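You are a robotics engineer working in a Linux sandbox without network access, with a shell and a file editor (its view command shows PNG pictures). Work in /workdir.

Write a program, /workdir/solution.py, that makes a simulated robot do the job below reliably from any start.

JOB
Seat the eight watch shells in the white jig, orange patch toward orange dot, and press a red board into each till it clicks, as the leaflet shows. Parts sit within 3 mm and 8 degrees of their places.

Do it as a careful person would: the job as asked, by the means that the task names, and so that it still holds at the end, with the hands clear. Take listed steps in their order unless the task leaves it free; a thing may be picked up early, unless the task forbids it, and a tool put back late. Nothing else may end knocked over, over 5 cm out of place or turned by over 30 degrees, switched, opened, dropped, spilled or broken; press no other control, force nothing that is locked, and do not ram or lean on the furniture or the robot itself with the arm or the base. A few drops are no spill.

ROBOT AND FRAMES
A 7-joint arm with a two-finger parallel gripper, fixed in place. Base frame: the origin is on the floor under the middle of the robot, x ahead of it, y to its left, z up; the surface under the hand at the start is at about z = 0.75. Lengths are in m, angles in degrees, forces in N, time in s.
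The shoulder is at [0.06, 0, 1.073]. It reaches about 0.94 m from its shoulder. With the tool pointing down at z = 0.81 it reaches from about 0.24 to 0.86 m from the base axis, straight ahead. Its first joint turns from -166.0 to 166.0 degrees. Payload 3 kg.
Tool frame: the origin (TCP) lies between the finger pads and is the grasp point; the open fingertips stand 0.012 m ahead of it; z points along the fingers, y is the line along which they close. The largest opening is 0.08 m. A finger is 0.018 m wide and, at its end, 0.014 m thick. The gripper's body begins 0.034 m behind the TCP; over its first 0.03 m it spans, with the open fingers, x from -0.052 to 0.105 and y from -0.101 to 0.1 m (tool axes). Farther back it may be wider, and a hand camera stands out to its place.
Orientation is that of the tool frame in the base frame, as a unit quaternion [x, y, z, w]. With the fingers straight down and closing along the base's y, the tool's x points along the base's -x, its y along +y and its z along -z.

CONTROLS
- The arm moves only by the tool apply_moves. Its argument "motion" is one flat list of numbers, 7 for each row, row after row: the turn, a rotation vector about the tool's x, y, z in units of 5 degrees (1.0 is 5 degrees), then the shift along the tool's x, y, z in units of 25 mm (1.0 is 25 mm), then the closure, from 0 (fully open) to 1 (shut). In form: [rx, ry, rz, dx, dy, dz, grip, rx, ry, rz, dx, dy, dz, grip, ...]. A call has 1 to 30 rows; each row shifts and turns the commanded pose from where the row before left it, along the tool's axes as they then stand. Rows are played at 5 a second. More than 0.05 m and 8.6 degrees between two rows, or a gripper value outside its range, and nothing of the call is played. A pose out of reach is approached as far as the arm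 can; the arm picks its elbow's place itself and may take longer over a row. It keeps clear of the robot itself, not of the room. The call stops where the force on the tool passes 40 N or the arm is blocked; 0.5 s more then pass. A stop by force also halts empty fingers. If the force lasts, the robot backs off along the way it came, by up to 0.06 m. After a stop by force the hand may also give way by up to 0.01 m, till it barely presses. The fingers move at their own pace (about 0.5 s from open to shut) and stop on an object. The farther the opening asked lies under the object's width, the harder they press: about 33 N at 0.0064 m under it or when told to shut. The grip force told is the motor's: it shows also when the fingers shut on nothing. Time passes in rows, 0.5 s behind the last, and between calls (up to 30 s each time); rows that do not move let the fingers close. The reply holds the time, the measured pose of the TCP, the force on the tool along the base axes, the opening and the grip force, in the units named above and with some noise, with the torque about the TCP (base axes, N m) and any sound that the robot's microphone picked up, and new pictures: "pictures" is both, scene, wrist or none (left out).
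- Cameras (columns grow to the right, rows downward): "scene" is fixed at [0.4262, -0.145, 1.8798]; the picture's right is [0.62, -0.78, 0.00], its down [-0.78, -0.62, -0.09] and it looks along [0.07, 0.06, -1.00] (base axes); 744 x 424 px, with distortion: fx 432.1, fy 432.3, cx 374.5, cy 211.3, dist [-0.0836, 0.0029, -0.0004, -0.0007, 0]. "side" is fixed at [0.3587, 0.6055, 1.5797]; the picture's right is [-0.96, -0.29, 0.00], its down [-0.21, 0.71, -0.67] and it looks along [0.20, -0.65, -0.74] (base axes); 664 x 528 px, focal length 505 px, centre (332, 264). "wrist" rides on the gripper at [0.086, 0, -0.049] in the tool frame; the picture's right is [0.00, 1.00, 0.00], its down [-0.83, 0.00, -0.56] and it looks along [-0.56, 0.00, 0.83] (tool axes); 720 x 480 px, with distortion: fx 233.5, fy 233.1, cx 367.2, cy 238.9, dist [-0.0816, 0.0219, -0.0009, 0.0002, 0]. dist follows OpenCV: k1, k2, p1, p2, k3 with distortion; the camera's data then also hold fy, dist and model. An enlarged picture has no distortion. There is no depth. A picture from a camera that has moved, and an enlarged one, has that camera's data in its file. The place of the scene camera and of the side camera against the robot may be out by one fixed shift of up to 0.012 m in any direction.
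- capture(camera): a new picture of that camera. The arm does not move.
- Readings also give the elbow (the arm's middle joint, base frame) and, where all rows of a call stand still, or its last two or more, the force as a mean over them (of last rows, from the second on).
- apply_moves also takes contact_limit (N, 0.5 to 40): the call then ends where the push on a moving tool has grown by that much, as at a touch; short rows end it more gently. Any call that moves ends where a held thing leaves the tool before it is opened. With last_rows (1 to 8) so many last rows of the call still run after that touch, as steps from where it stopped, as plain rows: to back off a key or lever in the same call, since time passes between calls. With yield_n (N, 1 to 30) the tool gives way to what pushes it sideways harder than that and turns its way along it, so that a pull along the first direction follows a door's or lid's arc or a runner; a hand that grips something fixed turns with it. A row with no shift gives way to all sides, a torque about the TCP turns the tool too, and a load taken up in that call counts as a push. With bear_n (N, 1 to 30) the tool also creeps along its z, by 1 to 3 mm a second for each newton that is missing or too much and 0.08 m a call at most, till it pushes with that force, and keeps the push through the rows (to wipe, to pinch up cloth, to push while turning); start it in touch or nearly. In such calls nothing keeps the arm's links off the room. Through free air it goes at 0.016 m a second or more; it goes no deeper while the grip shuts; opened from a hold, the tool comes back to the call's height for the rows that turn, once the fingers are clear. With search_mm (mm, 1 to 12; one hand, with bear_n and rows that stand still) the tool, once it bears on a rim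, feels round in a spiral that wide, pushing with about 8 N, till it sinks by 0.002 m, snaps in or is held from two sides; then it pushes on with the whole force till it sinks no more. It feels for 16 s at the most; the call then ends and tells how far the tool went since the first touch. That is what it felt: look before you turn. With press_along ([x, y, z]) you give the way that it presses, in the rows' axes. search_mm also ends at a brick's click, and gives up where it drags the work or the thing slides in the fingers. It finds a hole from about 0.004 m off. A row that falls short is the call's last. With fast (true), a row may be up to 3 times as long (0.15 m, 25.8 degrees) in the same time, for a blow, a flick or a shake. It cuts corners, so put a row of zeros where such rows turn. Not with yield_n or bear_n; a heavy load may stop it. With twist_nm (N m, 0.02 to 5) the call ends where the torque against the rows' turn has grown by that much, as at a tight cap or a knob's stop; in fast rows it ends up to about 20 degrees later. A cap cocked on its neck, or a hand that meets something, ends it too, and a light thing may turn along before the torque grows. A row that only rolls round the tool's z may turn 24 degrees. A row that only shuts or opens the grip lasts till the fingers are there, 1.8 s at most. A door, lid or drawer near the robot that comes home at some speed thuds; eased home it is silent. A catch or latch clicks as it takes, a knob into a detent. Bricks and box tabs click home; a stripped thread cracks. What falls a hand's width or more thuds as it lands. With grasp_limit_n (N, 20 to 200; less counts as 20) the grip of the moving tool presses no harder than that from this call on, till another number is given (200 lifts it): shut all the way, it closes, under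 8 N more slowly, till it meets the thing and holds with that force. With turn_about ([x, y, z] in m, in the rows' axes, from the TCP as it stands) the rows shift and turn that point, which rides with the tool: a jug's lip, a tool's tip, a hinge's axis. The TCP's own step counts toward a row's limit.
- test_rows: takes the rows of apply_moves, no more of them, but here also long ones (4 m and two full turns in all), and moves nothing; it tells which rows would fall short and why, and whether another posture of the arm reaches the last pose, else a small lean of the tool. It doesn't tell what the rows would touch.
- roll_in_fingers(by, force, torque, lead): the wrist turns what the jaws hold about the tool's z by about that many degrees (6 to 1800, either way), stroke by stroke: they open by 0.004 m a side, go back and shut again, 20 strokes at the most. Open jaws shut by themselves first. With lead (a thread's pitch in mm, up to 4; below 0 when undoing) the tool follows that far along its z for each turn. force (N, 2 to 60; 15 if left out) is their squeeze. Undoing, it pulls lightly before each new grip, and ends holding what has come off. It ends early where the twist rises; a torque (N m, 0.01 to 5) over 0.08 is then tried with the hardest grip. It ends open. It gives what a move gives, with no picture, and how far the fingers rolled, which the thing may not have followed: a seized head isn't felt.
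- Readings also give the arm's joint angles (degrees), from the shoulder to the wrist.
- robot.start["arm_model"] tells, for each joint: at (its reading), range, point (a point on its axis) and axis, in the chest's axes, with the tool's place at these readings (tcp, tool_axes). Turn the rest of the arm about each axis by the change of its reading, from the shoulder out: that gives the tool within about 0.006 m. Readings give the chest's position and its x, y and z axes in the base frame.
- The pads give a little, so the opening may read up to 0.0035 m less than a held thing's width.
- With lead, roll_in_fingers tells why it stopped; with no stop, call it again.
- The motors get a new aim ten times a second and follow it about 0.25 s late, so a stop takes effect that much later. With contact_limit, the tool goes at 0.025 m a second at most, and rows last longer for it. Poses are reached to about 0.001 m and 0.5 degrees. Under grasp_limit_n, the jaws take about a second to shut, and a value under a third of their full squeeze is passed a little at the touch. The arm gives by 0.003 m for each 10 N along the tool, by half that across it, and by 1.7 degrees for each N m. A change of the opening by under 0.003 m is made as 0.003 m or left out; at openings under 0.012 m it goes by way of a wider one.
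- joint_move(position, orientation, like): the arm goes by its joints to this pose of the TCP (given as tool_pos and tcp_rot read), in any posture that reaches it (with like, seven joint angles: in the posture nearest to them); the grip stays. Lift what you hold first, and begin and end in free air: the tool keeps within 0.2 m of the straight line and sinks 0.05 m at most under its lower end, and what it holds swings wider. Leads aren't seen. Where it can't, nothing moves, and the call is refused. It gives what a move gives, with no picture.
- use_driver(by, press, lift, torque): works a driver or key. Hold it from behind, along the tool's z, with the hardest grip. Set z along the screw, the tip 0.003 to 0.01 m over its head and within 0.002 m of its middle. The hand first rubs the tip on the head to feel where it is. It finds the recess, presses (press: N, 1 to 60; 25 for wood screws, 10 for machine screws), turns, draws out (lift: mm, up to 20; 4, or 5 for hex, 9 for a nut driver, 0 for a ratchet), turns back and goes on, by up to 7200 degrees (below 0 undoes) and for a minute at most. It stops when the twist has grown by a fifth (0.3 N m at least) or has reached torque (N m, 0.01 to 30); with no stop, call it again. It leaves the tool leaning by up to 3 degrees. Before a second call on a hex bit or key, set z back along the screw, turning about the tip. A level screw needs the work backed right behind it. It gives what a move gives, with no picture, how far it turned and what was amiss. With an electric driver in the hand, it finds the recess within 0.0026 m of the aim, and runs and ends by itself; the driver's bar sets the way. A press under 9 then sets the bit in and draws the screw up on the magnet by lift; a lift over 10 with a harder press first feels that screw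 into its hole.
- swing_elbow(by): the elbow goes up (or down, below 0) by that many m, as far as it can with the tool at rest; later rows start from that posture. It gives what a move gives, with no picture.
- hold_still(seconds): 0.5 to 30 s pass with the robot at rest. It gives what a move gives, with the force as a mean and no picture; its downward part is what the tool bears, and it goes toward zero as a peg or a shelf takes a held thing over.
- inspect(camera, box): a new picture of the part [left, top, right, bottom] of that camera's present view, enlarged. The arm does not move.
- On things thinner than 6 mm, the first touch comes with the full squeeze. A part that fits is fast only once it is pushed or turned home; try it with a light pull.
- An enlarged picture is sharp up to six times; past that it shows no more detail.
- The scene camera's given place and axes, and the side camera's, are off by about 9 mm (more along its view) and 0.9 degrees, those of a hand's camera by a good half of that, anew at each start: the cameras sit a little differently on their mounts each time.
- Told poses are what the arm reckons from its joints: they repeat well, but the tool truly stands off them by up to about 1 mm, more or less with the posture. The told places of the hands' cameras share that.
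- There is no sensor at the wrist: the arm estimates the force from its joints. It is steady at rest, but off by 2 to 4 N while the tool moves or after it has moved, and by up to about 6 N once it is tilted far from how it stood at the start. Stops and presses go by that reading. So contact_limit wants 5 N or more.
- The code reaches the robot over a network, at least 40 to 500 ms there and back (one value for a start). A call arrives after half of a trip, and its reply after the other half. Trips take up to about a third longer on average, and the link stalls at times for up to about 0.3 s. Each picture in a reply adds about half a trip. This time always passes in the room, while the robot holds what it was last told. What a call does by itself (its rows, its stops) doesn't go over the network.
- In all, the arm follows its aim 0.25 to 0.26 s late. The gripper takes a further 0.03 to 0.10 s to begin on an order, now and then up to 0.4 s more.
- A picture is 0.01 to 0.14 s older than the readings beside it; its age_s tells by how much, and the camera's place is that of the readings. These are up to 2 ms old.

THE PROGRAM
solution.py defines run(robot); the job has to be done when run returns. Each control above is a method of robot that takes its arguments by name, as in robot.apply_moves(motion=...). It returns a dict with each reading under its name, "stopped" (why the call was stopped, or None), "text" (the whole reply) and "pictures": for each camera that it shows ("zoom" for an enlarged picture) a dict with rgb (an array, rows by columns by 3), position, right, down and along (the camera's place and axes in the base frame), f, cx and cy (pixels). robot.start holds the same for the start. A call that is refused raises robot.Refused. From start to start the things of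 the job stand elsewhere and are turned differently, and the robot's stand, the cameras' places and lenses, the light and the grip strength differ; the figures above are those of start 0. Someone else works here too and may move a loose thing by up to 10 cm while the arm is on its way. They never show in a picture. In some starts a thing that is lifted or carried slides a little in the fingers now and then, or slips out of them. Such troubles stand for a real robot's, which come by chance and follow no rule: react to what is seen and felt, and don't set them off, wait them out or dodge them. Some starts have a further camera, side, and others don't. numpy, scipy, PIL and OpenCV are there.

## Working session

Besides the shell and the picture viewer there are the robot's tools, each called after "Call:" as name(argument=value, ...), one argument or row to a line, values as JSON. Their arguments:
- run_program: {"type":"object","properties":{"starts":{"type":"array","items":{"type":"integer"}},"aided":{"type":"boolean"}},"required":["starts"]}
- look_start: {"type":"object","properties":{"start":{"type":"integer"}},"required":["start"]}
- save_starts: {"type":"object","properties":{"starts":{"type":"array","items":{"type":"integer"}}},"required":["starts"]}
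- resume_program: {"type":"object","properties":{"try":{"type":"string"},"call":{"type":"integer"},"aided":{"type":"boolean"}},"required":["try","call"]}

Start 0 reads:
time_s: 0.0
tool_pos: [0.4464, -0.2437, 0.9978]
tcp_rot: [0.0, 1.0, 0.001, 0.0]
ft_force: [0.0, 0.0, 0.0]
moment: [0.0, 0.0, 0.0]
gripper_width: 0.08
gripper_force: 0.2
joint angles: [24.4, -17.4, -56.0, 140.9, -18.6, 50.6, -18.2]
elbow: [0.0419, -0.0831, 1.3881]
chest position: [0.0001, 0.0, 1.0731]
chest axes: [[1.0, 0.0, 0.0], [0.0, 1.0, 0.0], [0.0, 0.0, 1.0]]
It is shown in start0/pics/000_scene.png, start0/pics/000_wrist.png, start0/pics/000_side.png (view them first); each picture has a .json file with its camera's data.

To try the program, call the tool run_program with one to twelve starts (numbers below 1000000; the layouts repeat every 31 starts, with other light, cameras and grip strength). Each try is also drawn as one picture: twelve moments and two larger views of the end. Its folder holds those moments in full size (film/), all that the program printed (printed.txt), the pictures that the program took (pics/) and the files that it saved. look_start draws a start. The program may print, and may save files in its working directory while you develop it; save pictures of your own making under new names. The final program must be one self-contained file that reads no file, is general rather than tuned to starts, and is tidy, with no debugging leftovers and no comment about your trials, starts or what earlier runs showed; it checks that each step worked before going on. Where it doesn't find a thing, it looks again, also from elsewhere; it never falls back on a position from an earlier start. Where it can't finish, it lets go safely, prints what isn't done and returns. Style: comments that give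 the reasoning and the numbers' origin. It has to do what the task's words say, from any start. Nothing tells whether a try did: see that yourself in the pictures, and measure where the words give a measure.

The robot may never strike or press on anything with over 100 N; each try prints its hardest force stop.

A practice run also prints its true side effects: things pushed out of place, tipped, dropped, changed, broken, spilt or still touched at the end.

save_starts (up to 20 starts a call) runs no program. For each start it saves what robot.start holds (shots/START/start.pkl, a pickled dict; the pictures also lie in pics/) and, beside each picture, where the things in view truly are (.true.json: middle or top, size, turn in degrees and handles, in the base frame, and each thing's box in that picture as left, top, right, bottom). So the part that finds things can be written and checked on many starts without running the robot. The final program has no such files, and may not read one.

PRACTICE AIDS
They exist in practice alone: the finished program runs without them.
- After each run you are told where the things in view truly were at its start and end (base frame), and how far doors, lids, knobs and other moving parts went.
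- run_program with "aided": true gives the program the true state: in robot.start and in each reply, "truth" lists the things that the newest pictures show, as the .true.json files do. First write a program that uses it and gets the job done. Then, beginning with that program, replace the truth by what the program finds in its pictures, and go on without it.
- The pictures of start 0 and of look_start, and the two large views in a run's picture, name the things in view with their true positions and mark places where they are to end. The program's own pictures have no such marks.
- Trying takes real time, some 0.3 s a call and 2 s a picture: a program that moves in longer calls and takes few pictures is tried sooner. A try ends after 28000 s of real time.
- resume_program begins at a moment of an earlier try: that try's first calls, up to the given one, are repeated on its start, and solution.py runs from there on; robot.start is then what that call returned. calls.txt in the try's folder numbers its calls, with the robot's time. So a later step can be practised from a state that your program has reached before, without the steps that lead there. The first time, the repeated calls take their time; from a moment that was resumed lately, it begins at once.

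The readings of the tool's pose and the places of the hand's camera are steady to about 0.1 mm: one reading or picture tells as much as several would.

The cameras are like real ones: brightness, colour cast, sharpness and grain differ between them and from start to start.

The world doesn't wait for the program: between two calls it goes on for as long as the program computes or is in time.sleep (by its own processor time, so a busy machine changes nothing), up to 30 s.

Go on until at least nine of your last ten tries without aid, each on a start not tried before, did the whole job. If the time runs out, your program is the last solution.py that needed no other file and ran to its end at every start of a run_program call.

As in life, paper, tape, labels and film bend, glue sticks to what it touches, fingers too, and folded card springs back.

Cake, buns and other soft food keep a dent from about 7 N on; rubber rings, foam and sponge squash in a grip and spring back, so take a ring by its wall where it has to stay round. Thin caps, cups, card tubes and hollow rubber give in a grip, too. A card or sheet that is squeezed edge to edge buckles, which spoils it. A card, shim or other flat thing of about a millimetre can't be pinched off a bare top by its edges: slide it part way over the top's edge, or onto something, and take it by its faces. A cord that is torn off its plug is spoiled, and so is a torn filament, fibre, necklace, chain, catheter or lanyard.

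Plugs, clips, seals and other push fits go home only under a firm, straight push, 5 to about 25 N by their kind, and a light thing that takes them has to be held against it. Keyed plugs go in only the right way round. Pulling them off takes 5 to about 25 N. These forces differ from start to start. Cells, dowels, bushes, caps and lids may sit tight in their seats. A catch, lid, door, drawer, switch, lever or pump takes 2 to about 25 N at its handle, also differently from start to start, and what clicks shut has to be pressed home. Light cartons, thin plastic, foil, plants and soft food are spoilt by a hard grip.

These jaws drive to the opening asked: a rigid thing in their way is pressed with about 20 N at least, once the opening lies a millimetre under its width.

```bash
cd /workdir; ls -laR . | head -50; cat start0/pics/*.json; nproc; free -g; python3 -c "import cv2,scipy,numpy;print(cv2.__version__,scipy.__version__,numpy.__version__)"
```

```text
.:
total 16
drwxr-xr-x  4 agent agent 4096 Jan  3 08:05 .
drwxr-xr-x 22 root  root  4096 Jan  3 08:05 ..
drwxr-xr-x  2 agent agent 4096 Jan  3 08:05 pics
drwxr-xr-x  3 agent agent 4096 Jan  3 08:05 start0

./pics:
total 8
drwxr-xr-x 2 agent agent 4096 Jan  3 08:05 .
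drwxr-xr-x 4 agent agent 4096 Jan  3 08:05 ..

./start0:
total 12
drwxr-xr-x 3 agent agent 4096 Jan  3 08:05 .
drwxr-xr-x 4 agent agent 4096 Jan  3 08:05 ..
drwxr-xr-x 2 agent agent 4096 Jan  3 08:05 pics

./start0/pics:
total 1544
drwxr-xr-x 2 agent agent   4096 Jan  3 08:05 .
drwxr-xr-x 3 agent agent   4096 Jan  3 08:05 ..
-rw-r--r-- 1 agent agent    276 Jan  1  1970 000_scene.json
-rw-r--r-- 1 agent agent 489247 Jan  1  1970 000_scene.png
-rw-r--r-- 1 agent agent    199 Jan  1  1970 000_side.json
-rw-r--r-- 1 agent agent 539039 Jan  1  1970 000_side.png
-rw-r--r-- 1 agent agent    274 Jan  1  1970 000_wrist.json
-rw-r--r-- 1 agent agent 528133 Jan  1  1970 000_wrist.png
{"position": [0.4262, -0.145, 1.8798], "right": [0.624, -0.7814, 0.0], "down": [-0.778, -0.6213, -0.0931], "along": [0.0727, 0.0581, -0.9957], "f": 432.1, "cx": 374.5, "cy": 211.3, "fy": 432.3, "dist": [-0.0836, 0.0029, -0.0004, -0.0007, 0], "model": "radial", "age_s": 0.034}{"position": [0.3587, 0.6055, 1.5797], "right": [-0.9572, -0.2893, 0.0], "down": [-0.2135, 0.7066, -0.6746], "along": [0.1951, -0.6458, -0.7382], "f": 505.1, "cx": 332.0, "cy": 264.0, "age_s": 0.034}{"position": [0.3621, -0.2434, 1.047], "right": [-0.0004, 1.0, 0.003], "down": [0.8268, -0.0014, 0.5625], "along": [0.5625, 0.0028, -0.8268], "f": 233.5, "cx": 367.2, "cy": 238.9, "fy": 233.1, "dist": [-0.0816, 0.0219, -0.0009, 0.0002, 0], "model": "radial", "age_s": 0.042}2
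               total        used        free      shared  buff/cache   available
Mem:               3           0           3           0           0           3
Swap:              0           0           0
4.12.0 1.16.1 2.3.5
```

View /workdir/start0/pics/000_scene.png

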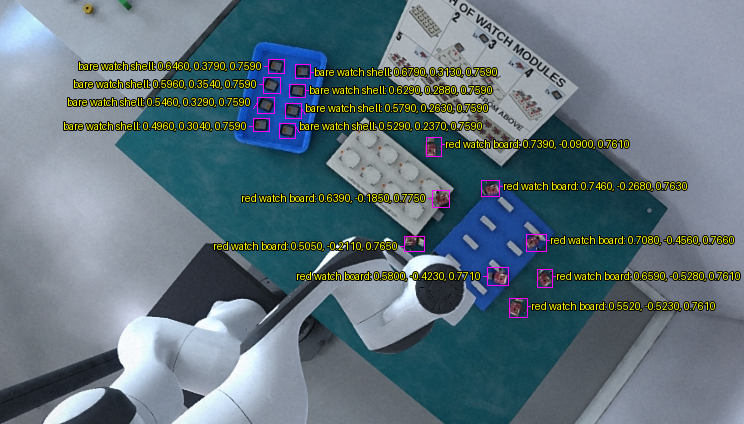

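View /workdir/start0/pics/000_wrist.png

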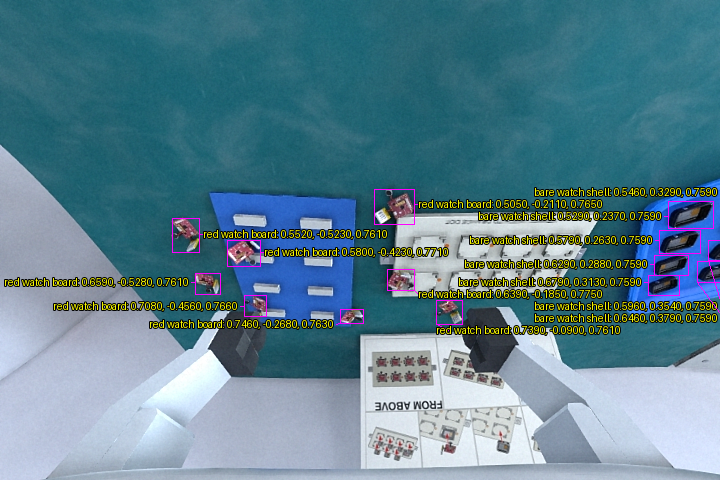

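View /workdir/start0/pics/000_side.png

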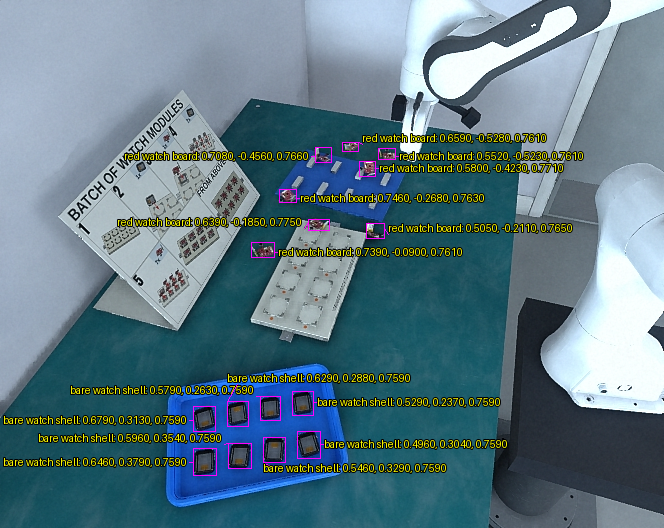

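Call:
save_starts(
  starts=[0,1,2,3,4,5,6,7,8,9,10,11,12,13,14,15],
)

```text
shots/0: start.pkl, pics/000_scene.true.json, pics/000_wrist.true.json, pics/000_side.true.json
shots/1: start.pkl, pics/000_scene.true.json, pics/000_wrist.true.json, pics/000_side.true.json
shots/2: start.pkl, pics/000_scene.true.json, pics/000_wrist.true.json, pics/000_side.true.json
shots/3: start.pkl, pics/000_scene.true.json, pics/000_wrist.true.json, pics/000_side.true.json
shots/4: start.pkl, pics/000_scene.true.json, pics/000_wrist.true.json, pics/000_side.true.json
shots/5: start.pkl, pics/000_scene.true.json, pics/000_wrist.true.json, pics/000_side.true.json
shots/6: start.pkl, pics/000_scene.true.json, pics/000_wrist.true.json, pics/000_side.true.json
shots/7: start.pkl, pics/000_scene.true.json, pics/000_wrist.true.json, pics/000_side.true.json
shots/8: start.pkl, pics/000_scene.true.json, pics/000_wrist.true.json, pics/000_side.true.json
shots/9: start.pkl, pics/000_scene.true.json, pics/000_wrist.true.json, pics/000_side.true.json
shots/10: start.pkl, pics/000_scene.true.json, pics/000_wrist.true.json, pics/000_side.true.json
shots/11: start.pkl, pics/000_scene.true.json, pics/000_wrist.true.json, pics/000_side.true.json
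shots/12: start.pkl, pics/000_scene.true.json, pics/000_wrist.true.json, pics/000_side.true.json
shots/13: start.pkl, pics/000_scene.true.json, pics/000_wrist.true.json, pics/000_side.true.json
shots/14: start.pkl, pics/000_scene.true.json, pics/000_wrist.true.json, pics/000_side.true.json
shots/15: start.pkl, pics/000_scene.true.json, pics/000_wrist.true.json, pics/000_side.true.json
```

Call:
look_start(
  start=1,
)

```text
time_s: 0.0
tool_pos: [0.4377, 0.3009, 1.0635]
tcp_rot: [0.0, 1.0, 0.0, 0.0]
ft_force: [0.0, 0.0, 0.0]
moment: [0.0, 0.0, 0.0]
gripper_width: 0.08
gripper_force: 0.1
joint angles: [38.5, -10.5, 0.1, 131.7, 0.0, 58.8, 38.5]
elbow: [0.0791, 0.015, 1.399]
chest position: [0.0, 0.0001, 1.0732]
chest axes: [[1.0, 0.0, 0.0], [0.0, 1.0, 0.0], [0.0, 0.0, 1.0]]
pictures: runs/002_start1/pics/000_scene.png, runs/002_start1/pics/000_wrist.png, runs/002_start1/pics/000_side.png
```

```bash
cd /workdir; ls shots/0 shots/0/pics; cat shots/0/pics/000_scene.true.json; python3 -c "
import pickle
s=pickle.load(open('shots/0/start.pkl','rb'))
for k,v in s.items():
    if k=='pictures':
        for c,p in v.items(): print(c,{a:(b if a!='rgb' else b.shape) for a,b in p.items()})
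    else: print(k,v)
"
```

```text
shots/0:
pics
start.pkl

shots/0/pics:
000_scene.json
000_scene.png
000_scene.true.json
000_side.json
000_side.png
000_side.true.json
000_wrist.json
000_wrist.png
000_wrist.true.json
{"time_s": 0.0, "things": [{"name": "bare watch shell", "centre": [0.496, 0.304, 0.759], "size": [0.039, 0.033, 0.009], "yaw": -56.0, "tilt": 0, "foot_top_z": [0.754, 0.763], "box": [253, 118, 269, 131]}, {"name": "bare watch shell", "centre": [0.529, 0.237, 0.759], "size": [0.039, 0.033, 0.009], "yaw": -63.0, "tilt": 0, "foot_top_z": [0.754, 0.763], "box": [279, 123, 295, 138]}, {"name": "bare watch shell", "centre": [0.546, 0.329, 0.759], "size": [0.039, 0.033, 0.009], "yaw": 106.0, "tilt": 0, "foot_top_z": [0.754, 0.763], "box": [257, 97, 274, 113]}, {"name": "bare watch shell", "centre": [0.579, 0.263, 0.759], "size": [0.039, 0.033, 0.009], "yaw": -66.0, "tilt": 0, "foot_top_z": [0.754, 0.763], "box": [285, 103, 301, 118]}, {"name": "bare watch shell", "centre": [0.596, 0.354, 0.759], "size": [0.039, 0.033, 0.009], "yaw": -74.0, "tilt": 0, "foot_top_z": [0.754, 0.763], "box": [263, 77, 280, 93]}, {"name": "bare watch shell", "centre": [0.629, 0.288, 0.759], "size": [0.039, 0.033, 0.009], "yaw": 120.0, "tilt": 0, "foot_top_z": [0.754, 0.763], "box": [289, 84, 305, 97]}, {"name": "bare watch shell", "centre": [0.646, 0.379, 0.759], "size": [0.039, 0.033, 0.009], "yaw": -65.0, "tilt": 0, "foot_top_z": [0.754, 0.763], "box": [268, 59, 284, 73]}, {"name": "bare watch shell", "centre": [0.679, 0.313, 0.759], "size": [0.039, 0.033, 0.009], "yaw": -54.0, "tilt": 0, "foot_top_z": [0.754, 0.763], "box": [295, 64, 310, 78]}, {"name": "red watch board", "centre": [0.505, -0.211, 0.765], "size": [0.047, 0.041, 0.021], "yaw": -50.0, "tilt": 35, "foot_top_z": [0.739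, 0.791], "box": [404, 236, 424, 251]}, {"name": "red watch board", "centre": [0.659, -0.528, 0.761], "size": [0.047, 0.041, 0.021], "yaw": 76.0, "tilt": 0, "foot_top_z": [0.75, 0.771], "box": [537, 269, 552, 287]}, {"name": "red watch board", "centre": [0.708, -0.456, 0.766], "size": [0.047, 0.041, 0.021], "yaw": -17.0, "tilt": 15, "foot_top_z": [0.75, 0.783], "box": [526, 234, 546, 251]}, {"name": "red watch board", "centre": [0.58, -0.423, 0.771], "size": [0.047, 0.041, 0.021], "yaw": 114.0, "tilt": 29, "foot_top_z": [0.749, 0.793], "box": [487, 267, 508, 285]}, {"name": "red watch board", "centre": [0.639, -0.185, 0.775], "size": [0.047, 0.041, 0.021], "yaw": 157.0, "tilt": 5, "foot_top_z": [0.761, 0.788], "box": [432, 190, 449, 207]}, {"name": "red watch board", "centre": [0.552, -0.523, 0.761], "size": [0.047, 0.041, 0.021], "yaw": 18.0, "tilt": 0, "foot_top_z": [0.75, 0.771], "box": [509, 298, 527, 317]}, {"name": "red watch board", "centre": [0.739, -0.09, 0.761], "size": [0.047, 0.041, 0.021], "yaw": 39.0, "tilt": 0, "foot_top_z": [0.75, 0.771], "box": [426, 137, 441, 156]}, {"name": "red watch board", "centre": [0.746, -0.268, 0.763], "size": [0.047, 0.041, 0.021], "yaw": 145.0, "tilt": 15, "foot_top_z": [0.744, 0.781], "box": [481, 180, 499, 196]}]}stopped None
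text time_s: 0.0
tool_pos: [0.4464, -0.2437, 0.9978]
tcp_rot: [0.0, 1.0, 0.001, 0.0]
ft_force: [0.0, 0.0, 0.0]
moment: [0.0, 0.0, 0.0]
gripper_width: 0.08
gripper_force: 0.2
joint angles: [24.4, -17.4, -56.0, 140.9, -18.6, 50.6, -18.2]
elbow: [0.0419, -0.0831, 1.3881]
chest position: [0.0001, 0.0, 1.0731]
chest axes: [[1.0, 0.0, 0.0], [0.0, 1.0, 0.0], [0.0, 0.0, 1.0]]
time_s 0.0
tool_pos [0.4464, -0.2437, 0.9978]
tcp_rot [0.0, 1.0, 0.001, 0.0]
ft_force [0.0, 0.0, 0.0]
moment [0.0, 0.0, 0.0]
gripper_width 0.08
gripper_force 0.2
joint angles [24.4, -17.4, -56.0, 140.9, -18.6, 50.6, -18.2]
elbow [0.0419, -0.0831, 1.3881]
chest position [0.0001, 0.0, 1.0731]
chest axes [[1.0, 0.0, 0.0], [0.0, 1.0, 0.0], [0.0, 0.0, 1.0]]
scene {'position': array([ 0.4262, -0.145 ,  1.8798]), 'right': array([ 0.624 , -0.7814,  0.    ]), 'down': array([-0.778 , -0.6213, -0.0931]), 'along': array([ 0.0727,  0.0581, -0.9957]), 'f': 432.1, 'cx': 374.5, 'cy': 211.3, 'fy': 432.3, 'dist': array([-0.0836,  0.0029, -0.0004, -0.0007,  0.    ]), 'model': 'radial', 'age_s': 0.034, 'rgb': (424, 744, 3)}
wrist {'position': array([ 0.3621, -0.2434,  1.047 ]), 'right': array([-4.e-04,  1.e+00,  3.e-03]), 'down': array([ 0.8268, -0.0014,  0.5625]), 'along': array([ 0.5625,  0.0028, -0.8268]), 'f': 233.5, 'cx': 367.2, 'cy': 238.9, 'fy': 233.1, 'dist': array([-0.0816,  0.0219, -0.0009,  0.0002,  0.    ]), 'model': 'radial', 'age_s': 0.042, 'rgb': (480, 720, 3)}
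side {'position': array([0.3587, 0.6055, 1.5797]), 'right': array([-0.9572, -0.2893,  0.    ]), 'down': array([-0.2135,  0.7066, -0.6746]), 'along': array([ 0.1951, -0.6458, -0.7382]), 'f': 505.1, 'cx': 332.0, 'cy': 264.0, 'age_s': 0.034, 'rgb': (528, 664, 3)}
arm_model {'at': [24.38, -17.43, -55.98, 140.92, -18.64, 50.59, -18.23], 'range': [[-164.0, 164.0], [-99.0, 99.0], [-164.0, 164.0], [6.0, 174.0], [-164.0, 164.0], [-33.0, 179.0], [-209.0, 119.0]], 'point': [[0.06, 0.0, 0.0], [0.06, 0.0, 0.0], [-0.0262, -0.0391, 0.3015], [0.0421, -0.0832, 0.3153], [0.3628, -0.2164, 0.1318], [0.3628, -0.2164, 0.1318], [0.4464, -0.2438, 0.0248]], 'axis': [[0.0, 0.0, 1.0], [-0.4127, 0.9109, 0.0], [-0.2728, -0.1236, 0.9541], [0.4893, 0.836, 0.2483], [0.734, -0.241, -0.635], [0.3131, 0.9497, 0.0014], [0.0003, 0.0013, -1.0]], 'slides': [False, False, False, False, False, False, False], 'tcp': [0.4465, -0.2437, -0.0752], 'tool_axes': [[-1.0, 0.0002, -0.0003], [0.0002, 1.0, 0.0013], [0.0003, 0.0013, -1.0]]}
```

View /workdir/runs/002_start1/pics/000_scene.png

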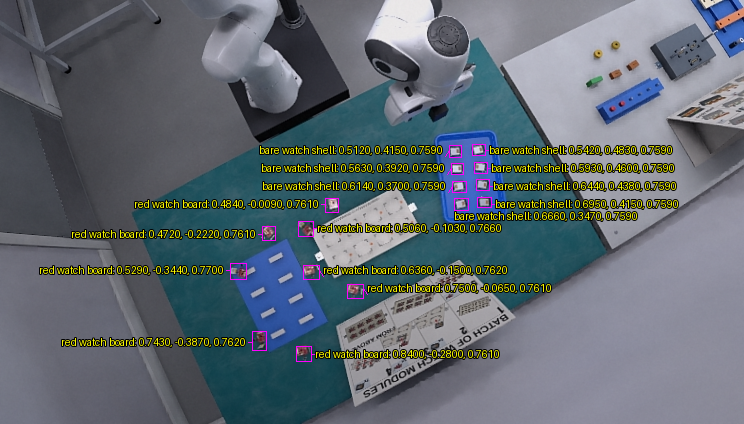

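View /workdir/runs/002_start1/pics/000_wrist.png

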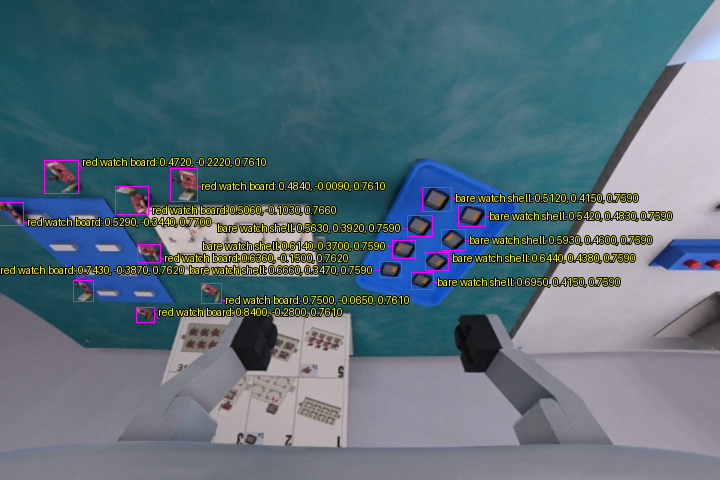

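View /workdir/runs/002_start1/pics/000_side.png

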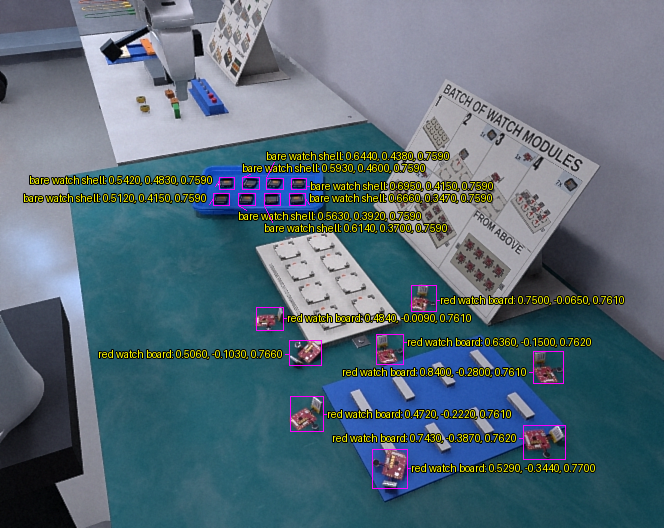

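```bash
cd /workdir; python3 -c "
import json,pickle
import numpy as np
for s in range(16):
    st=pickle.load(open(f'shots/{s}/start.pkl','rb'))
    T={}
    for c in ['scene','wrist','side']:
        for t in json.load(open(f'shots/{s}/pics/000_{c}.true.json'))['things']:
            T[tuple(t['centre'])]=t
    print(s,st['tool_pos'],list(st['pictures']),set(t['name'] for t in T.values()))
    sh=[t for t in T.values() if 'shell' in t['name']]
    print('   shells',len(sh),np.mean([t['centre'] for t in sh],0).round(3),sh[0]['size'])
    print('   ',' '.join('(%.2f %.2f %.3f t%d)'%(*t['centre'],t['tilt']) for t in T.values() if 'board' in t['name']))
import cv2
ims=[cv2.resize(cv2.imread(f'shots/{s}/pics/000_scene.png'),(620,353),interpolation=cv2.INTER_AREA) for s in range(12)]
cv2.imwrite('/tmp/m.png',np.vstack([np.hstack(ims[i:i+3]) for i in range(0,12,3)]))
"
```

```text
0 [0.4464, -0.2437, 0.9978] ['scene', 'wrist', 'side'] {'bare watch shell', 'red watch board'}
   shells 8 [0.588 0.308 0.759] [0.039, 0.033, 0.009]
    (0.51 -0.21 0.765 t35) (0.66 -0.53 0.761 t0) (0.71 -0.46 0.766 t15) (0.58 -0.42 0.771 t29) (0.64 -0.18 0.775 t5) (0.55 -0.52 0.761 t0) (0.74 -0.09 0.761 t0) (0.75 -0.27 0.763 t15)
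1 [0.4377, 0.3009, 1.0635] ['scene', 'wrist', 'side'] {'bare watch shell', 'red watch board'}
   shells 8 [0.604 0.415 0.759] [0.039, 0.033, 0.009]
    (0.47 -0.22 0.761 t0) (0.84 -0.28 0.761 t0) (0.48 -0.01 0.761 t0) (0.64 -0.15 0.762 t7) (0.75 -0.07 0.761 t0) (0.51 -0.10 0.766 t23) (0.74 -0.39 0.762 t14) (0.53 -0.34 0.770 t27)
2 [0.4846, -0.0264, 1.0223] ['scene', 'wrist', 'side'] {'bare watch shell', 'red watch board'}
   shells 8 [0.583 0.356 0.759] [0.039, 0.033, 0.009]
    (0.81 -0.42 0.761 t0) (0.53 -0.07 0.761 t0) (0.64 -0.14 0.762 t8) (0.73 -0.17 0.763 t10) (0.56 0.03 0.767 t14) (0.52 -0.23 0.761 t0) (0.70 -0.33 0.765 t0) (0.68 -0.01 0.773 t4)
3 [0.4846, -0.0134, 1.0033] ['scene', 'wrist', 'side'] {'bare watch shell', 'red watch board'}
   shells 8 [0.285 0.725 0.759] [0.039, 0.033, 0.009]
    (0.60 0.55 0.761 t0) (0.71 0.05 0.762 t13) (0.91 0.21 0.773 t0) (0.63 0.47 0.774 t4) (0.59 0.28 0.761 t0) (0.67 0.12 0.762 t5) (0.63 0.36 0.773 t0) (0.79 0.30 0.765 t0)
4 [0.424, -0.2155, 1.0881] ['scene', 'wrist', 'side'] {'bare watch shell', 'red watch board'}
   shells 8 [0.539 0.318 0.759] [0.039, 0.033, 0.009]
    (0.42 -0.23 0.762 t3) (0.45 -0.45 0.765 t0) (0.41 -0.31 0.767 t19) (0.53 -0.07 0.773 t0) (0.58 -0.47 0.761 t0) (0.53 -0.34 0.767 t15) (0.72 -0.08 0.761 t0) (0.63 -0.19 0.761 t0)
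5 [0.435, -0.2148, 1.068] ['scene', 'wrist', 'side'] {'bare watch shell', 'red watch board'}
   shells 8 [0.726 0.355 0.759] [0.039, 0.033, 0.009]
    (0.61 -0.17 0.767 t24) (0.53 -0.42 0.762 t12) (0.50 0.00 0.761 t0) (0.66 -0.47 0.763 t15) (0.67 -0.32 0.767 t16) (0.70 -0.10 0.765 t32) (0.84 -0.44 0.761 t9) (0.75 -0.23 0.762 t9)
6 [0.4645, 0.2063, 1.0834] ['scene', 'wrist', 'side'] {'bare watch shell', 'red watch board'}
   shells 8 [0.54  0.422 0.759] [0.039, 0.033, 0.009]
    (0.48 -0.09 0.761 t0) (0.58 -0.42 0.761 t0) (0.68 -0.27 0.768 t22) (0.69 -0.37 0.762 t5) (0.72 -0.02 0.761 t0) (0.56 -0.13 0.762 t9) (0.77 -0.42 0.761 t0) (0.63 -0.09 0.772 t1)
7 [0.4369, 0.1805, 1.0285] ['scene', 'wrist', 'side'] {'bare watch shell', 'red watch board'}
   shells 8 [0.556 0.522 0.759] [0.039, 0.033, 0.009]
    (0.49 -0.03 0.761 t0) (0.82 -0.21 0.761 t0) (0.83 -0.12 0.761 t0) (0.76 0.07 0.761 t0) (0.51 -0.22 0.768 t9) (0.74 -0.08 0.762 t3) (0.72 0.18 0.761 t0) (0.64 -0.12 0.765 t0)
8 [0.5184, -0.0077, 1.072] ['scene', 'wrist', 'side'] {'bare watch shell', 'red watch board'}
   shells 8 [0.636 0.324 0.759] [0.039, 0.033, 0.009]
    (0.69 -0.09 0.772 t1) (0.73 -0.16 0.761 t0) (0.64 -0.02 0.774 t6) (0.64 -0.25 0.773 t0) (0.70 -0.41 0.762 t3) (0.89 -0.27 0.761 t0) (0.54 -0.14 0.761 t0) (0.78 -0.04 0.761 t0)
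9 [0.2462, 0.4697, 1.0012] ['scene', 'wrist', 'side'] {'bare watch shell', 'red watch board'}
   shells 8 [0.562 0.502 0.759] [0.039, 0.033, 0.009]
    (0.73 0.01 0.761 t0) (0.82 -0.18 0.769 t20) (0.63 -0.13 0.771 t26) (0.64 -0.29 0.763 t12) (0.72 0.20 0.761 t0) (0.46 -0.03 0.761 t0) (0.46 -0.25 0.761 t0) (0.47 -0.14 0.761 t0)
10 [0.1718, 0.3474, 1.0925] ['scene', 'wrist', 'side'] {'bare watch shell', 'red watch board'}
   shells 8 [0.606 0.494 0.759] [0.039, 0.033, 0.009]
    (0.73 -0.22 0.769 t13) (0.44 -0.17 0.761 t0) (0.72 0.13 0.761 t0) (0.68 -0.30 0.767 t17) (0.71 0.20 0.765 t21) (0.84 -0.21 0.764 t9) (0.64 0.00 0.773 t0) (0.47 -0.09 0.761 t0)
11 [0.4034, 0.2697, 1.0647] ['scene', 'wrist', 'side'] {'bare watch shell', 'red watch board'}
   shells 8 [0.637 0.312 0.759] [0.039, 0.033, 0.009]
    (0.61 -0.37 0.769 t23) (0.72 -0.46 0.761 t0) (0.85 -0.33 0.761 t0) (0.51 -0.12 0.767 t32) (0.78 -0.32 0.767 t20) (0.44 -0.17 0.761 t0) (0.67 -0.21 0.773 t0) (0.52 -0.37 0.767 t12)
12 [0.3923, -0.1102, 1.0658] ['scene', 'wrist', 'side'] {'bare watch shell', 'red watch board'}
   shells 8 [0.536 0.268 0.759] [0.039, 0.033, 0.009]
    (0.48 -0.36 0.761 t0) (0.59 -0.11 0.773 t3) (0.45 -0.06 0.761 t0) (0.74 -0.50 0.761 t9) (0.64 -0.50 0.762 t10) (0.85 -0.32 0.761 t0) (0.83 -0.39 0.761 t0) (0.70 -0.34 0.773 t0)
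13 [0.421, -0.2407, 1.014] ['scene', 'wrist', 'side'] {'bare watch shell', 'red watch board'}
   shells 8 [0.663 0.515 0.759] [0.039, 0.033, 0.009]
    (0.52 -0.04 0.761 t0) (0.67 -0.33 0.762 t3) (0.49 -0.18 0.765 t0) (0.77 0.10 0.761 t0) (0.71 -0.24 0.767 t14) (0.63 -0.01 0.766 t14) (0.88 -0.18 0.761 t0) (0.51 -0.26 0.765 t0)
14 [0.3643, -0.1583, 1.0791] ['scene', 'wrist', 'side'] {'bare watch shell', 'red watch board'}
   shells 8 [0.559 0.246 0.759] [0.039, 0.033, 0.009]
    (0.53 -0.52 0.761 t0) (0.55 -0.09 0.774 t5) (0.51 -0.19 0.761 t0) (0.67 -0.35 0.769 t22) (0.70 -0.08 0.766 t27) (0.54 -0.44 0.770 t25) (0.45 -0.39 0.761 t0) (0.67 -0.43 0.770 t18)
15 [0.4378, -0.2091, 1.0636] ['scene', 'wrist', 'side'] {'bare watch shell', 'red watch board'}
   shells 8 [0.597 0.462 0.759] [0.039, 0.033, 0.009]
    (0.55 -0.35 0.761 t10) (0.78 -0.36 0.761 t0) (0.49 0.05 0.761 t0) (0.47 -0.11 0.761 t0) (0.48 -0.25 0.761 t0) (0.83 -0.16 0.761 t0) (0.65 -0.09 0.761 t0) (0.67 -0.32 0.765 t0)
```

View /tmp/m.png

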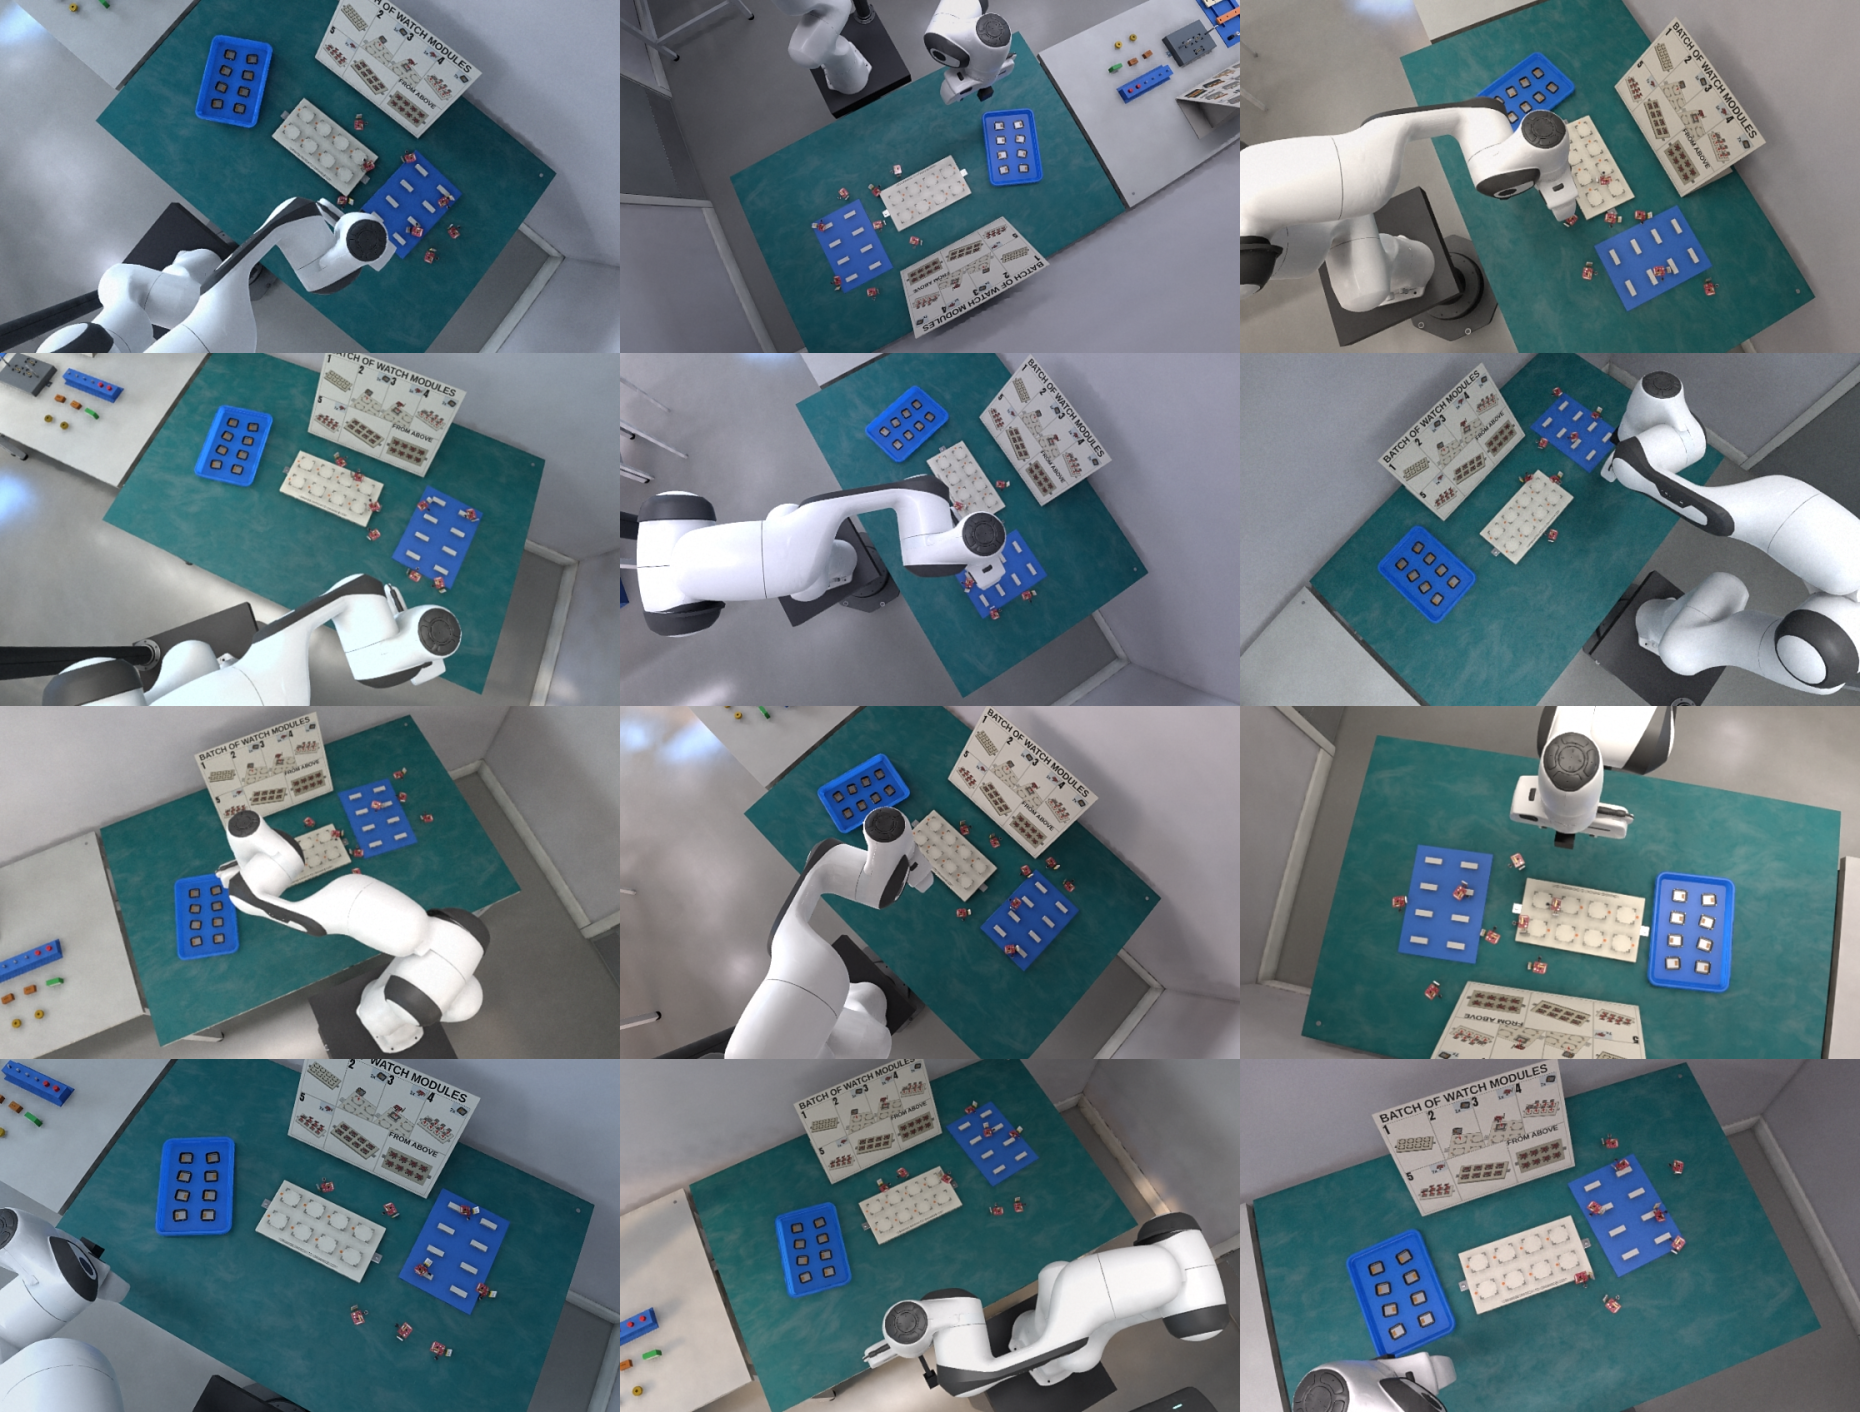

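```bash
mkdir -p /workdir/dev; cd /workdir; cat > dev/base.py <<'EOF'
import numpy as np, cv2, pickle
from scipy.spatial.transform import Rotation as Rot

def down_rot(yaw):
    # tool z down; tool x points along -(cos yaw, sin yaw)
    return Rot.from_euler('z', yaw, degrees=True).as_matrix() @ np.diag([-1.0, 1.0, -1.0])

class Arm:
    def __init__(s, robot):
        s.r = robot; s.last = robot.start; s.grip = 0.0
    @property
    def p(s): return np.array(s.last['tool_pos'], float)
    @property
    def R(s): return Rot.from_quat(s.last['tcp_rot']).as_matrix()
    def rows(s, p, R, step=0.045, turn=8.0, grip=None, p0=None, R0=None):
        if grip is not None: s.grip = grip
        p0 = s.p if p0 is None else p0; R0 = s.R if R0 is None else R0
        rv = Rot.from_matrix(R0.T @ R).as_rotvec()
        n = int(max(1, np.ceil(np.linalg.norm(p - p0) / step), np.ceil(np.degrees(np.linalg.norm(rv)) / turn)))
        out = []
        for i in range(n):
            Ri = R0 @ Rot.from_rotvec(rv * i / n).as_matrix()
            out.append([*(np.degrees(rv) / n / 5), *(Ri.T @ (p - p0) / n / 0.025), s.grip])
        return out
    def play(s, rows, **k):
        for i in range(0, len(rows), 30):
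            s.last = s.r.apply_moves(motion=[float(v) for r in rows[i:i+30] for v in r], **k)
            if s.last['stopped']: print('STOP', s.last['stopped']); break
        return s.last
    def go(s, p, R, step=0.045, grip=None, **k):
        p = np.array(p, float)
        r = s.play(s.rows(p, R, step, grip=grip), **k)
        print('go', p.round(4), 'err', ((s.p - p) * 1000).round(1), np.degrees(Rot.from_matrix(R.T @ s.R).as_rotvec()).round(2), 't', r['time_s'], r['joint angles'])
        return r

def project(pic, P):
    P = np.atleast_2d(P) - pic['position']
    x = P @ pic['right'] / (P @ pic['along']); y = P @ pic['down'] / (P @ pic['along'])
    if 'dist' in pic and pic['dist'] is not None:
        k1, k2, p1, p2, k3 = pic['dist']; r2 = x*x + y*y; g = 1 + k1*r2 + k2*r2**2 + k3*r2**3
        x, y = x*g + 2*p1*x*y + p2*(r2+2*x*x), y*g + p1*(r2+2*y*y) + 2*p2*x*y
    return np.stack([pic['f']*x + pic['cx'], pic.get('fy', pic['f'])*y + pic['cy']], -1)

def zoom(robot, cam, pic, P, half):
    pts = np.array(P) + half*np.array([[1,1,0],[1,-1,0],[-1,1,0],[-1,-1,0]])
    uv = project(pic, pts); h, w = pic['rgb'].shape[:2]
    box = [max(0,uv[:,0].min()), max(0,uv[:,1].min()), min(w,uv[:,0].max()), min(h,uv[:,1].max())]
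    r = robot.inspect(camera=cam, box=[int(b) for b in box])
    z = r['pictures']['zoom']
    print('zoom', cam, [int(b) for b in box], z['rgb'].shape, {k: v for k, v in z.items() if k != 'rgb'})
    return r
EOF
cat dev/base.py > solution.py; cat >> solution.py <<'EOF'
def run(robot):
    a = Arm(robot)
    T = robot.start['truth']
    print(T)
    r = robot.inspect(camera='side', box=[50, 80, 270, 340]); print(r['text'], r.keys())
    r = robot.inspect(camera='scene', box=[370, 0, 590, 170])
    sc = robot.start['pictures']['scene']
    zoom(robot, 'scene', sc, [0.6, -0.03, 0.76], 0.16)
    # leaflet
    a.go([0.60, -0.1, 1.05], down_rot(0))
    w = robot.capture(camera='wrist')['pictures']['wrist']
    a.go([0.62, -0.1, 1.05], Rot.from_euler('y', -25, degrees=True).as_matrix() @ down_rot(0))
    w = robot.capture(camera='wrist')['pictures']['wrist']
    for b in ([220,60,380,200],[360,60,520,200],[220,170,380,330],[360,170,520,330]):
        robot.inspect(camera='wrist', box=b)
    a.go([0.6, -0.03, 0.85], down_rot(0))
    w = robot.capture(camera='wrist')['pictures']['wrist']
    zoom(robot, 'wrist', w, [0.57, -0.03, 0.76], 0.05)
    a.go([0.57, 0.26, 0.85], down_rot(0))
    w = robot.capture(camera='wrist')['pictures']['wrist']
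    zoom(robot, 'wrist', w, [0.529, 0.237, 0.76], 0.035)
    zoom(robot, 'scene', sc, [0.552, -0.523, 0.76], 0.05)
    a.go([0.59, -0.523, 0.85], down_rot(0))
    w = robot.capture(camera='wrist')['pictures']['wrist']
    zoom(robot, 'wrist', w, [0.552, -0.523, 0.76], 0.04)
EOF
```

```text
(no output)
```

Call:
run_program(
  starts=[0],
  aided=true,
)

```text
start 0: the program ran to its end; ended at 14 s after 21 calls; force stops 0; side effects: none; picture: runs/003_start0/film.png
truly, at the start (base frame, m): bare watch shell middle [0.496, 0.304, 0.759], turned -56.0 degrees; bare watch shell middle [0.529, 0.237, 0.759], turned -63.0 degrees; bare watch shell middle [0.546, 0.329, 0.759], turned 106.0 degrees; bare watch shell middle [0.579, 0.263, 0.759], turned -66.0 degrees; bare watch shell middle [0.596, 0.354, 0.759], turned -74.0 degrees; bare watch shell middle [0.629, 0.288, 0.759], turned 120.0 degrees; bare watch shell middle [0.646, 0.379, 0.759], turned -65.0 degrees; bare watch shell middle [0.679, 0.313, 0.759], turned -54.0 degrees; red watch board middle [0.505, -0.211, 0.765], turned -50.0 degrees; red watch board middle [0.659, -0.528, 0.761], turned 76.0 degrees; red watch board middle [0.708, -0.456, 0.766], turned -17.0 degrees; red watch board middle [0.58, -0.423, 0.771], turned 114.0 degrees; red watch board middle [0.639, -0.185, 0.775], turned 157.0 degrees; red watch board middle [0.552, -0.523, 0.761], turned 18.0 degrees; red watch board middle [0.739, -0.09, 0.761], turned 39.0 degrees; red watch board middle [0.746, -0.268, 0.763], turned 145.0 degrees
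truly, at the end (base frame, m): bare watch shell middle [0.496, 0.304, 0.759], turned -56.0 degrees; bare watch shell middle [0.529, 0.237, 0.759], turned -63.0 degrees; bare watch shell middle [0.546, 0.329, 0.759], turned 106.0 degrees; bare watch shell middle [0.579, 0.263, 0.759], turned -66.0 degrees; bare watch shell middle [0.596, 0.354, 0.759], turned -74.0 degrees; bare watch shell middle [0.629, 0.288, 0.759], turned 120.0 degrees; bare watch shell middle [0.646, 0.379, 0.759], turned -65.0 degrees; bare watch shell middle [0.679, 0.313, 0.759], turned -54.0 degrees; red watch board middle [0.505, -0.211, 0.765], turned -50.0 degrees; red watch board middle [0.659, -0.528, 0.761], turned 76.0 degrees; red watch board middle [0.708, -0.456, 0.766], turned -17.0 degrees; red watch board middle [0.58, -0.423, 0.771], turned 114.0 degrees; red watch board middle [0.639, -0.185, 0.775], turned 157.0 degrees; red watch board middle [0.552, -0.523, 0.761], turned 18.0 degrees; red watch board middle [0.739, -0.09, 0.761], turned 39.0 degrees; red watch board middle [0.746, -0.268, 0.763], turned 145.0 degrees
0.041, 0.021], 'yaw': 18.0, 'tilt': 0, 'foot_top_z': [0.75, 0.771]}, {'name': 'red watch board', 'centre': [0.739, -0.09, 0.761], 'size': [0.047, 0.041, 0.021], 'yaw': 39.0, 'tilt': 0, 'foot_top_z': [0.75, 0.771]}, {'name': 'red watch board', 'centre': [0.746, -0.268, 0.763], 'size': [0.047, 0.041, 0.021], 'yaw': 145.0, 'tilt': 15, 'foot_top_z': [0.744, 0.781]}]
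2.03 times; it has an f, cx and cy of its own dict_keys(['stopped', 'text', '2.03 times; it has an f, cx and cy of its own', 'truth', 'pictures'])
zoom scene [295, 89, 466, 258] (423, 744, 3) {'position': array([ 0.4262, -0.145 ,  1.8798]), 'right': array([ 0.624 , -0.7814,  0.    ]), 'down': array([-0.778 , -0.6213, -0.0931]), 'along': array([ 0.0727,  0.0581, -0.9957]), 'f': 1072.5, 'cx': 356.5, 'cy': 306.6, 'age_s': 0.034}
go [ 0.6  -0.1   1.05] err [-1.2 -1.  -0.2] [-0.11  0.    0.  ] t 2.7 [36.3, 2.0, -47.3, 120.1, 1.8, 58.6, -12.0]
go [ 0.62 -0.1   1.05] err [ 1.   0.7 -0.1] [ 0.34  0.04 -0.07] t 5.0 [35.9, -5.6, -46.3, 135.3, 0.7, 24.0, -11.7]
go [ 0.6  -0.03  0.85] err [-0.3  0.7 -0.3] [ 0.   -0.23  0.11] t 7.3 [34.9, 24.7, -36.7, 128.3, 26.5, 34.1, -21.4]
zoom wrist [268, 95, 460, 249] (482, 720, 3) {'position': array([ 0.5155, -0.029 ,  0.8989]), 'right': array([5.0e-04, 1.0e+00, 2.2e-03]), 'down': array([ 0.8249, -0.0017,  0.5654]), 'along': array([ 0.5654,  0.0015, -0.8249]), 'f': 701.6, 'cx': 370.2, 'cy': 451.1, 'age_s': 0.032}
go [0.57 0.26 0.85] err [-0.5  0.1  2.1] [-0.11  0.11 -0.23] t 9.5 [58.3, 27.2, -30.9, 121.8, 23.4, 36.8, 11.0]
zoom wrist [258, 105, 387, 219] (482, 720, 3) {'position': array([0.4849, 0.2601, 0.9013]), 'right': array([-0.0062,  1.    ,  0.0062]), 'down': array([0.8284, 0.0016, 0.5602]), 'along': array([ 0.5602,  0.0085, -0.8284]), 'f': 941.1, 'cx': 548.3, 'cy': 562.6, 'age_s': 0.044}
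zoom scene [492, 277, 545, 331] (423, 744, 3) {'position': array([ 0.4262, -0.145 ,  1.8798]), 'right': array([ 0.624 , -0.7814,  0.    ]), 'down': array([-0.778 , -0.6213, -0.0931]), 'along': array([ 0.0727,  0.0581, -0.9957]), 'f': 3266.1, 'cx': -735.0, 'cy': -500.7, 'age_s': 0.045}
go [ 0.59  -0.523  0.85 ] err [ 0.5  0.8 -0.6] [-0.34 -0.11 -0.11] t 14.0 [-21.4, 56.5, -34.1, 73.4, 33.0, 60.0, -60.0]
zoom wrist [289, 100, 442, 230] (482, 720, 3) {'position': array([ 0.5051, -0.5233,  0.8977]), 'right': array([9.0e-04, 1.0e+00, 6.1e-03]), 'down': array([ 0.8262, -0.0041,  0.5634]), 'along': array([ 0.5634,  0.0045, -0.8262]), 'f': 833.2, 'cx': 366.3, 'cy': 513.8, 'age_s': 0.054}
```

```bash
cd /workdir; ls runs/003_start0 runs/003_start0/pics runs/003_start0/film; cat runs/003_start0/calls.txt | cut -c1-200
```

```text
runs/003_start0:
calls.txt
film
film.png
pics
printed.txt
solution.py

runs/003_start0/film:
00_0s.png
01_0s.png
02_5s.png
03_5s.png
04_5s.png
05_5s.png
06_14s.png
07_14s.png
08_14s.png
09_14s.png
10_14s.png
11_14s.png

runs/003_start0/pics:
000_scene.json
000_scene.png
000_side.json
000_side.png
000_wrist.json
000_wrist.png
001_zoom.json
001_zoom.png
002_zoom.json
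002_zoom.png
003_zoom.json
003_zoom.png
005_wrist.json
005_wrist.png
007_wrist.json
007_wrist.png
009_zoom.json
009_zoom.png
010_zoom.json
010_zoom.png
011_zoom.json
011_zoom.png
012_zoom.json
012_zoom.png
014_wrist.json
014_wrist.png
015_zoom.json
015_zoom.png
017_wrist.json
017_wrist.png
018_zoom.json
018_zoom.png
019_zoom.json
019_zoom.png
022_wrist.json
022_wrist.png
023_zoom.json
023_zoom.png
1 0.1 s inspect
2 0.2 s inspect
3 0.3 s inspect
4 2.7 s apply_moves
5 2.8 s capture
6 5.0 s apply_moves
7 5.0 s capture
8 5.1 s inspect
9 5.2 s inspect
10 5.4 s inspect
11 5.5 s inspect
12 7.3 s apply_moves
13 7.3 s capture
14 7.5 s inspect
15 9.5 s apply_moves
16 9.5 s capture
17 9.7 s inspect
18 9.8 s inspect
19 14.0 s apply_moves
20 14.1 s capture
21 14.2 s inspect
```

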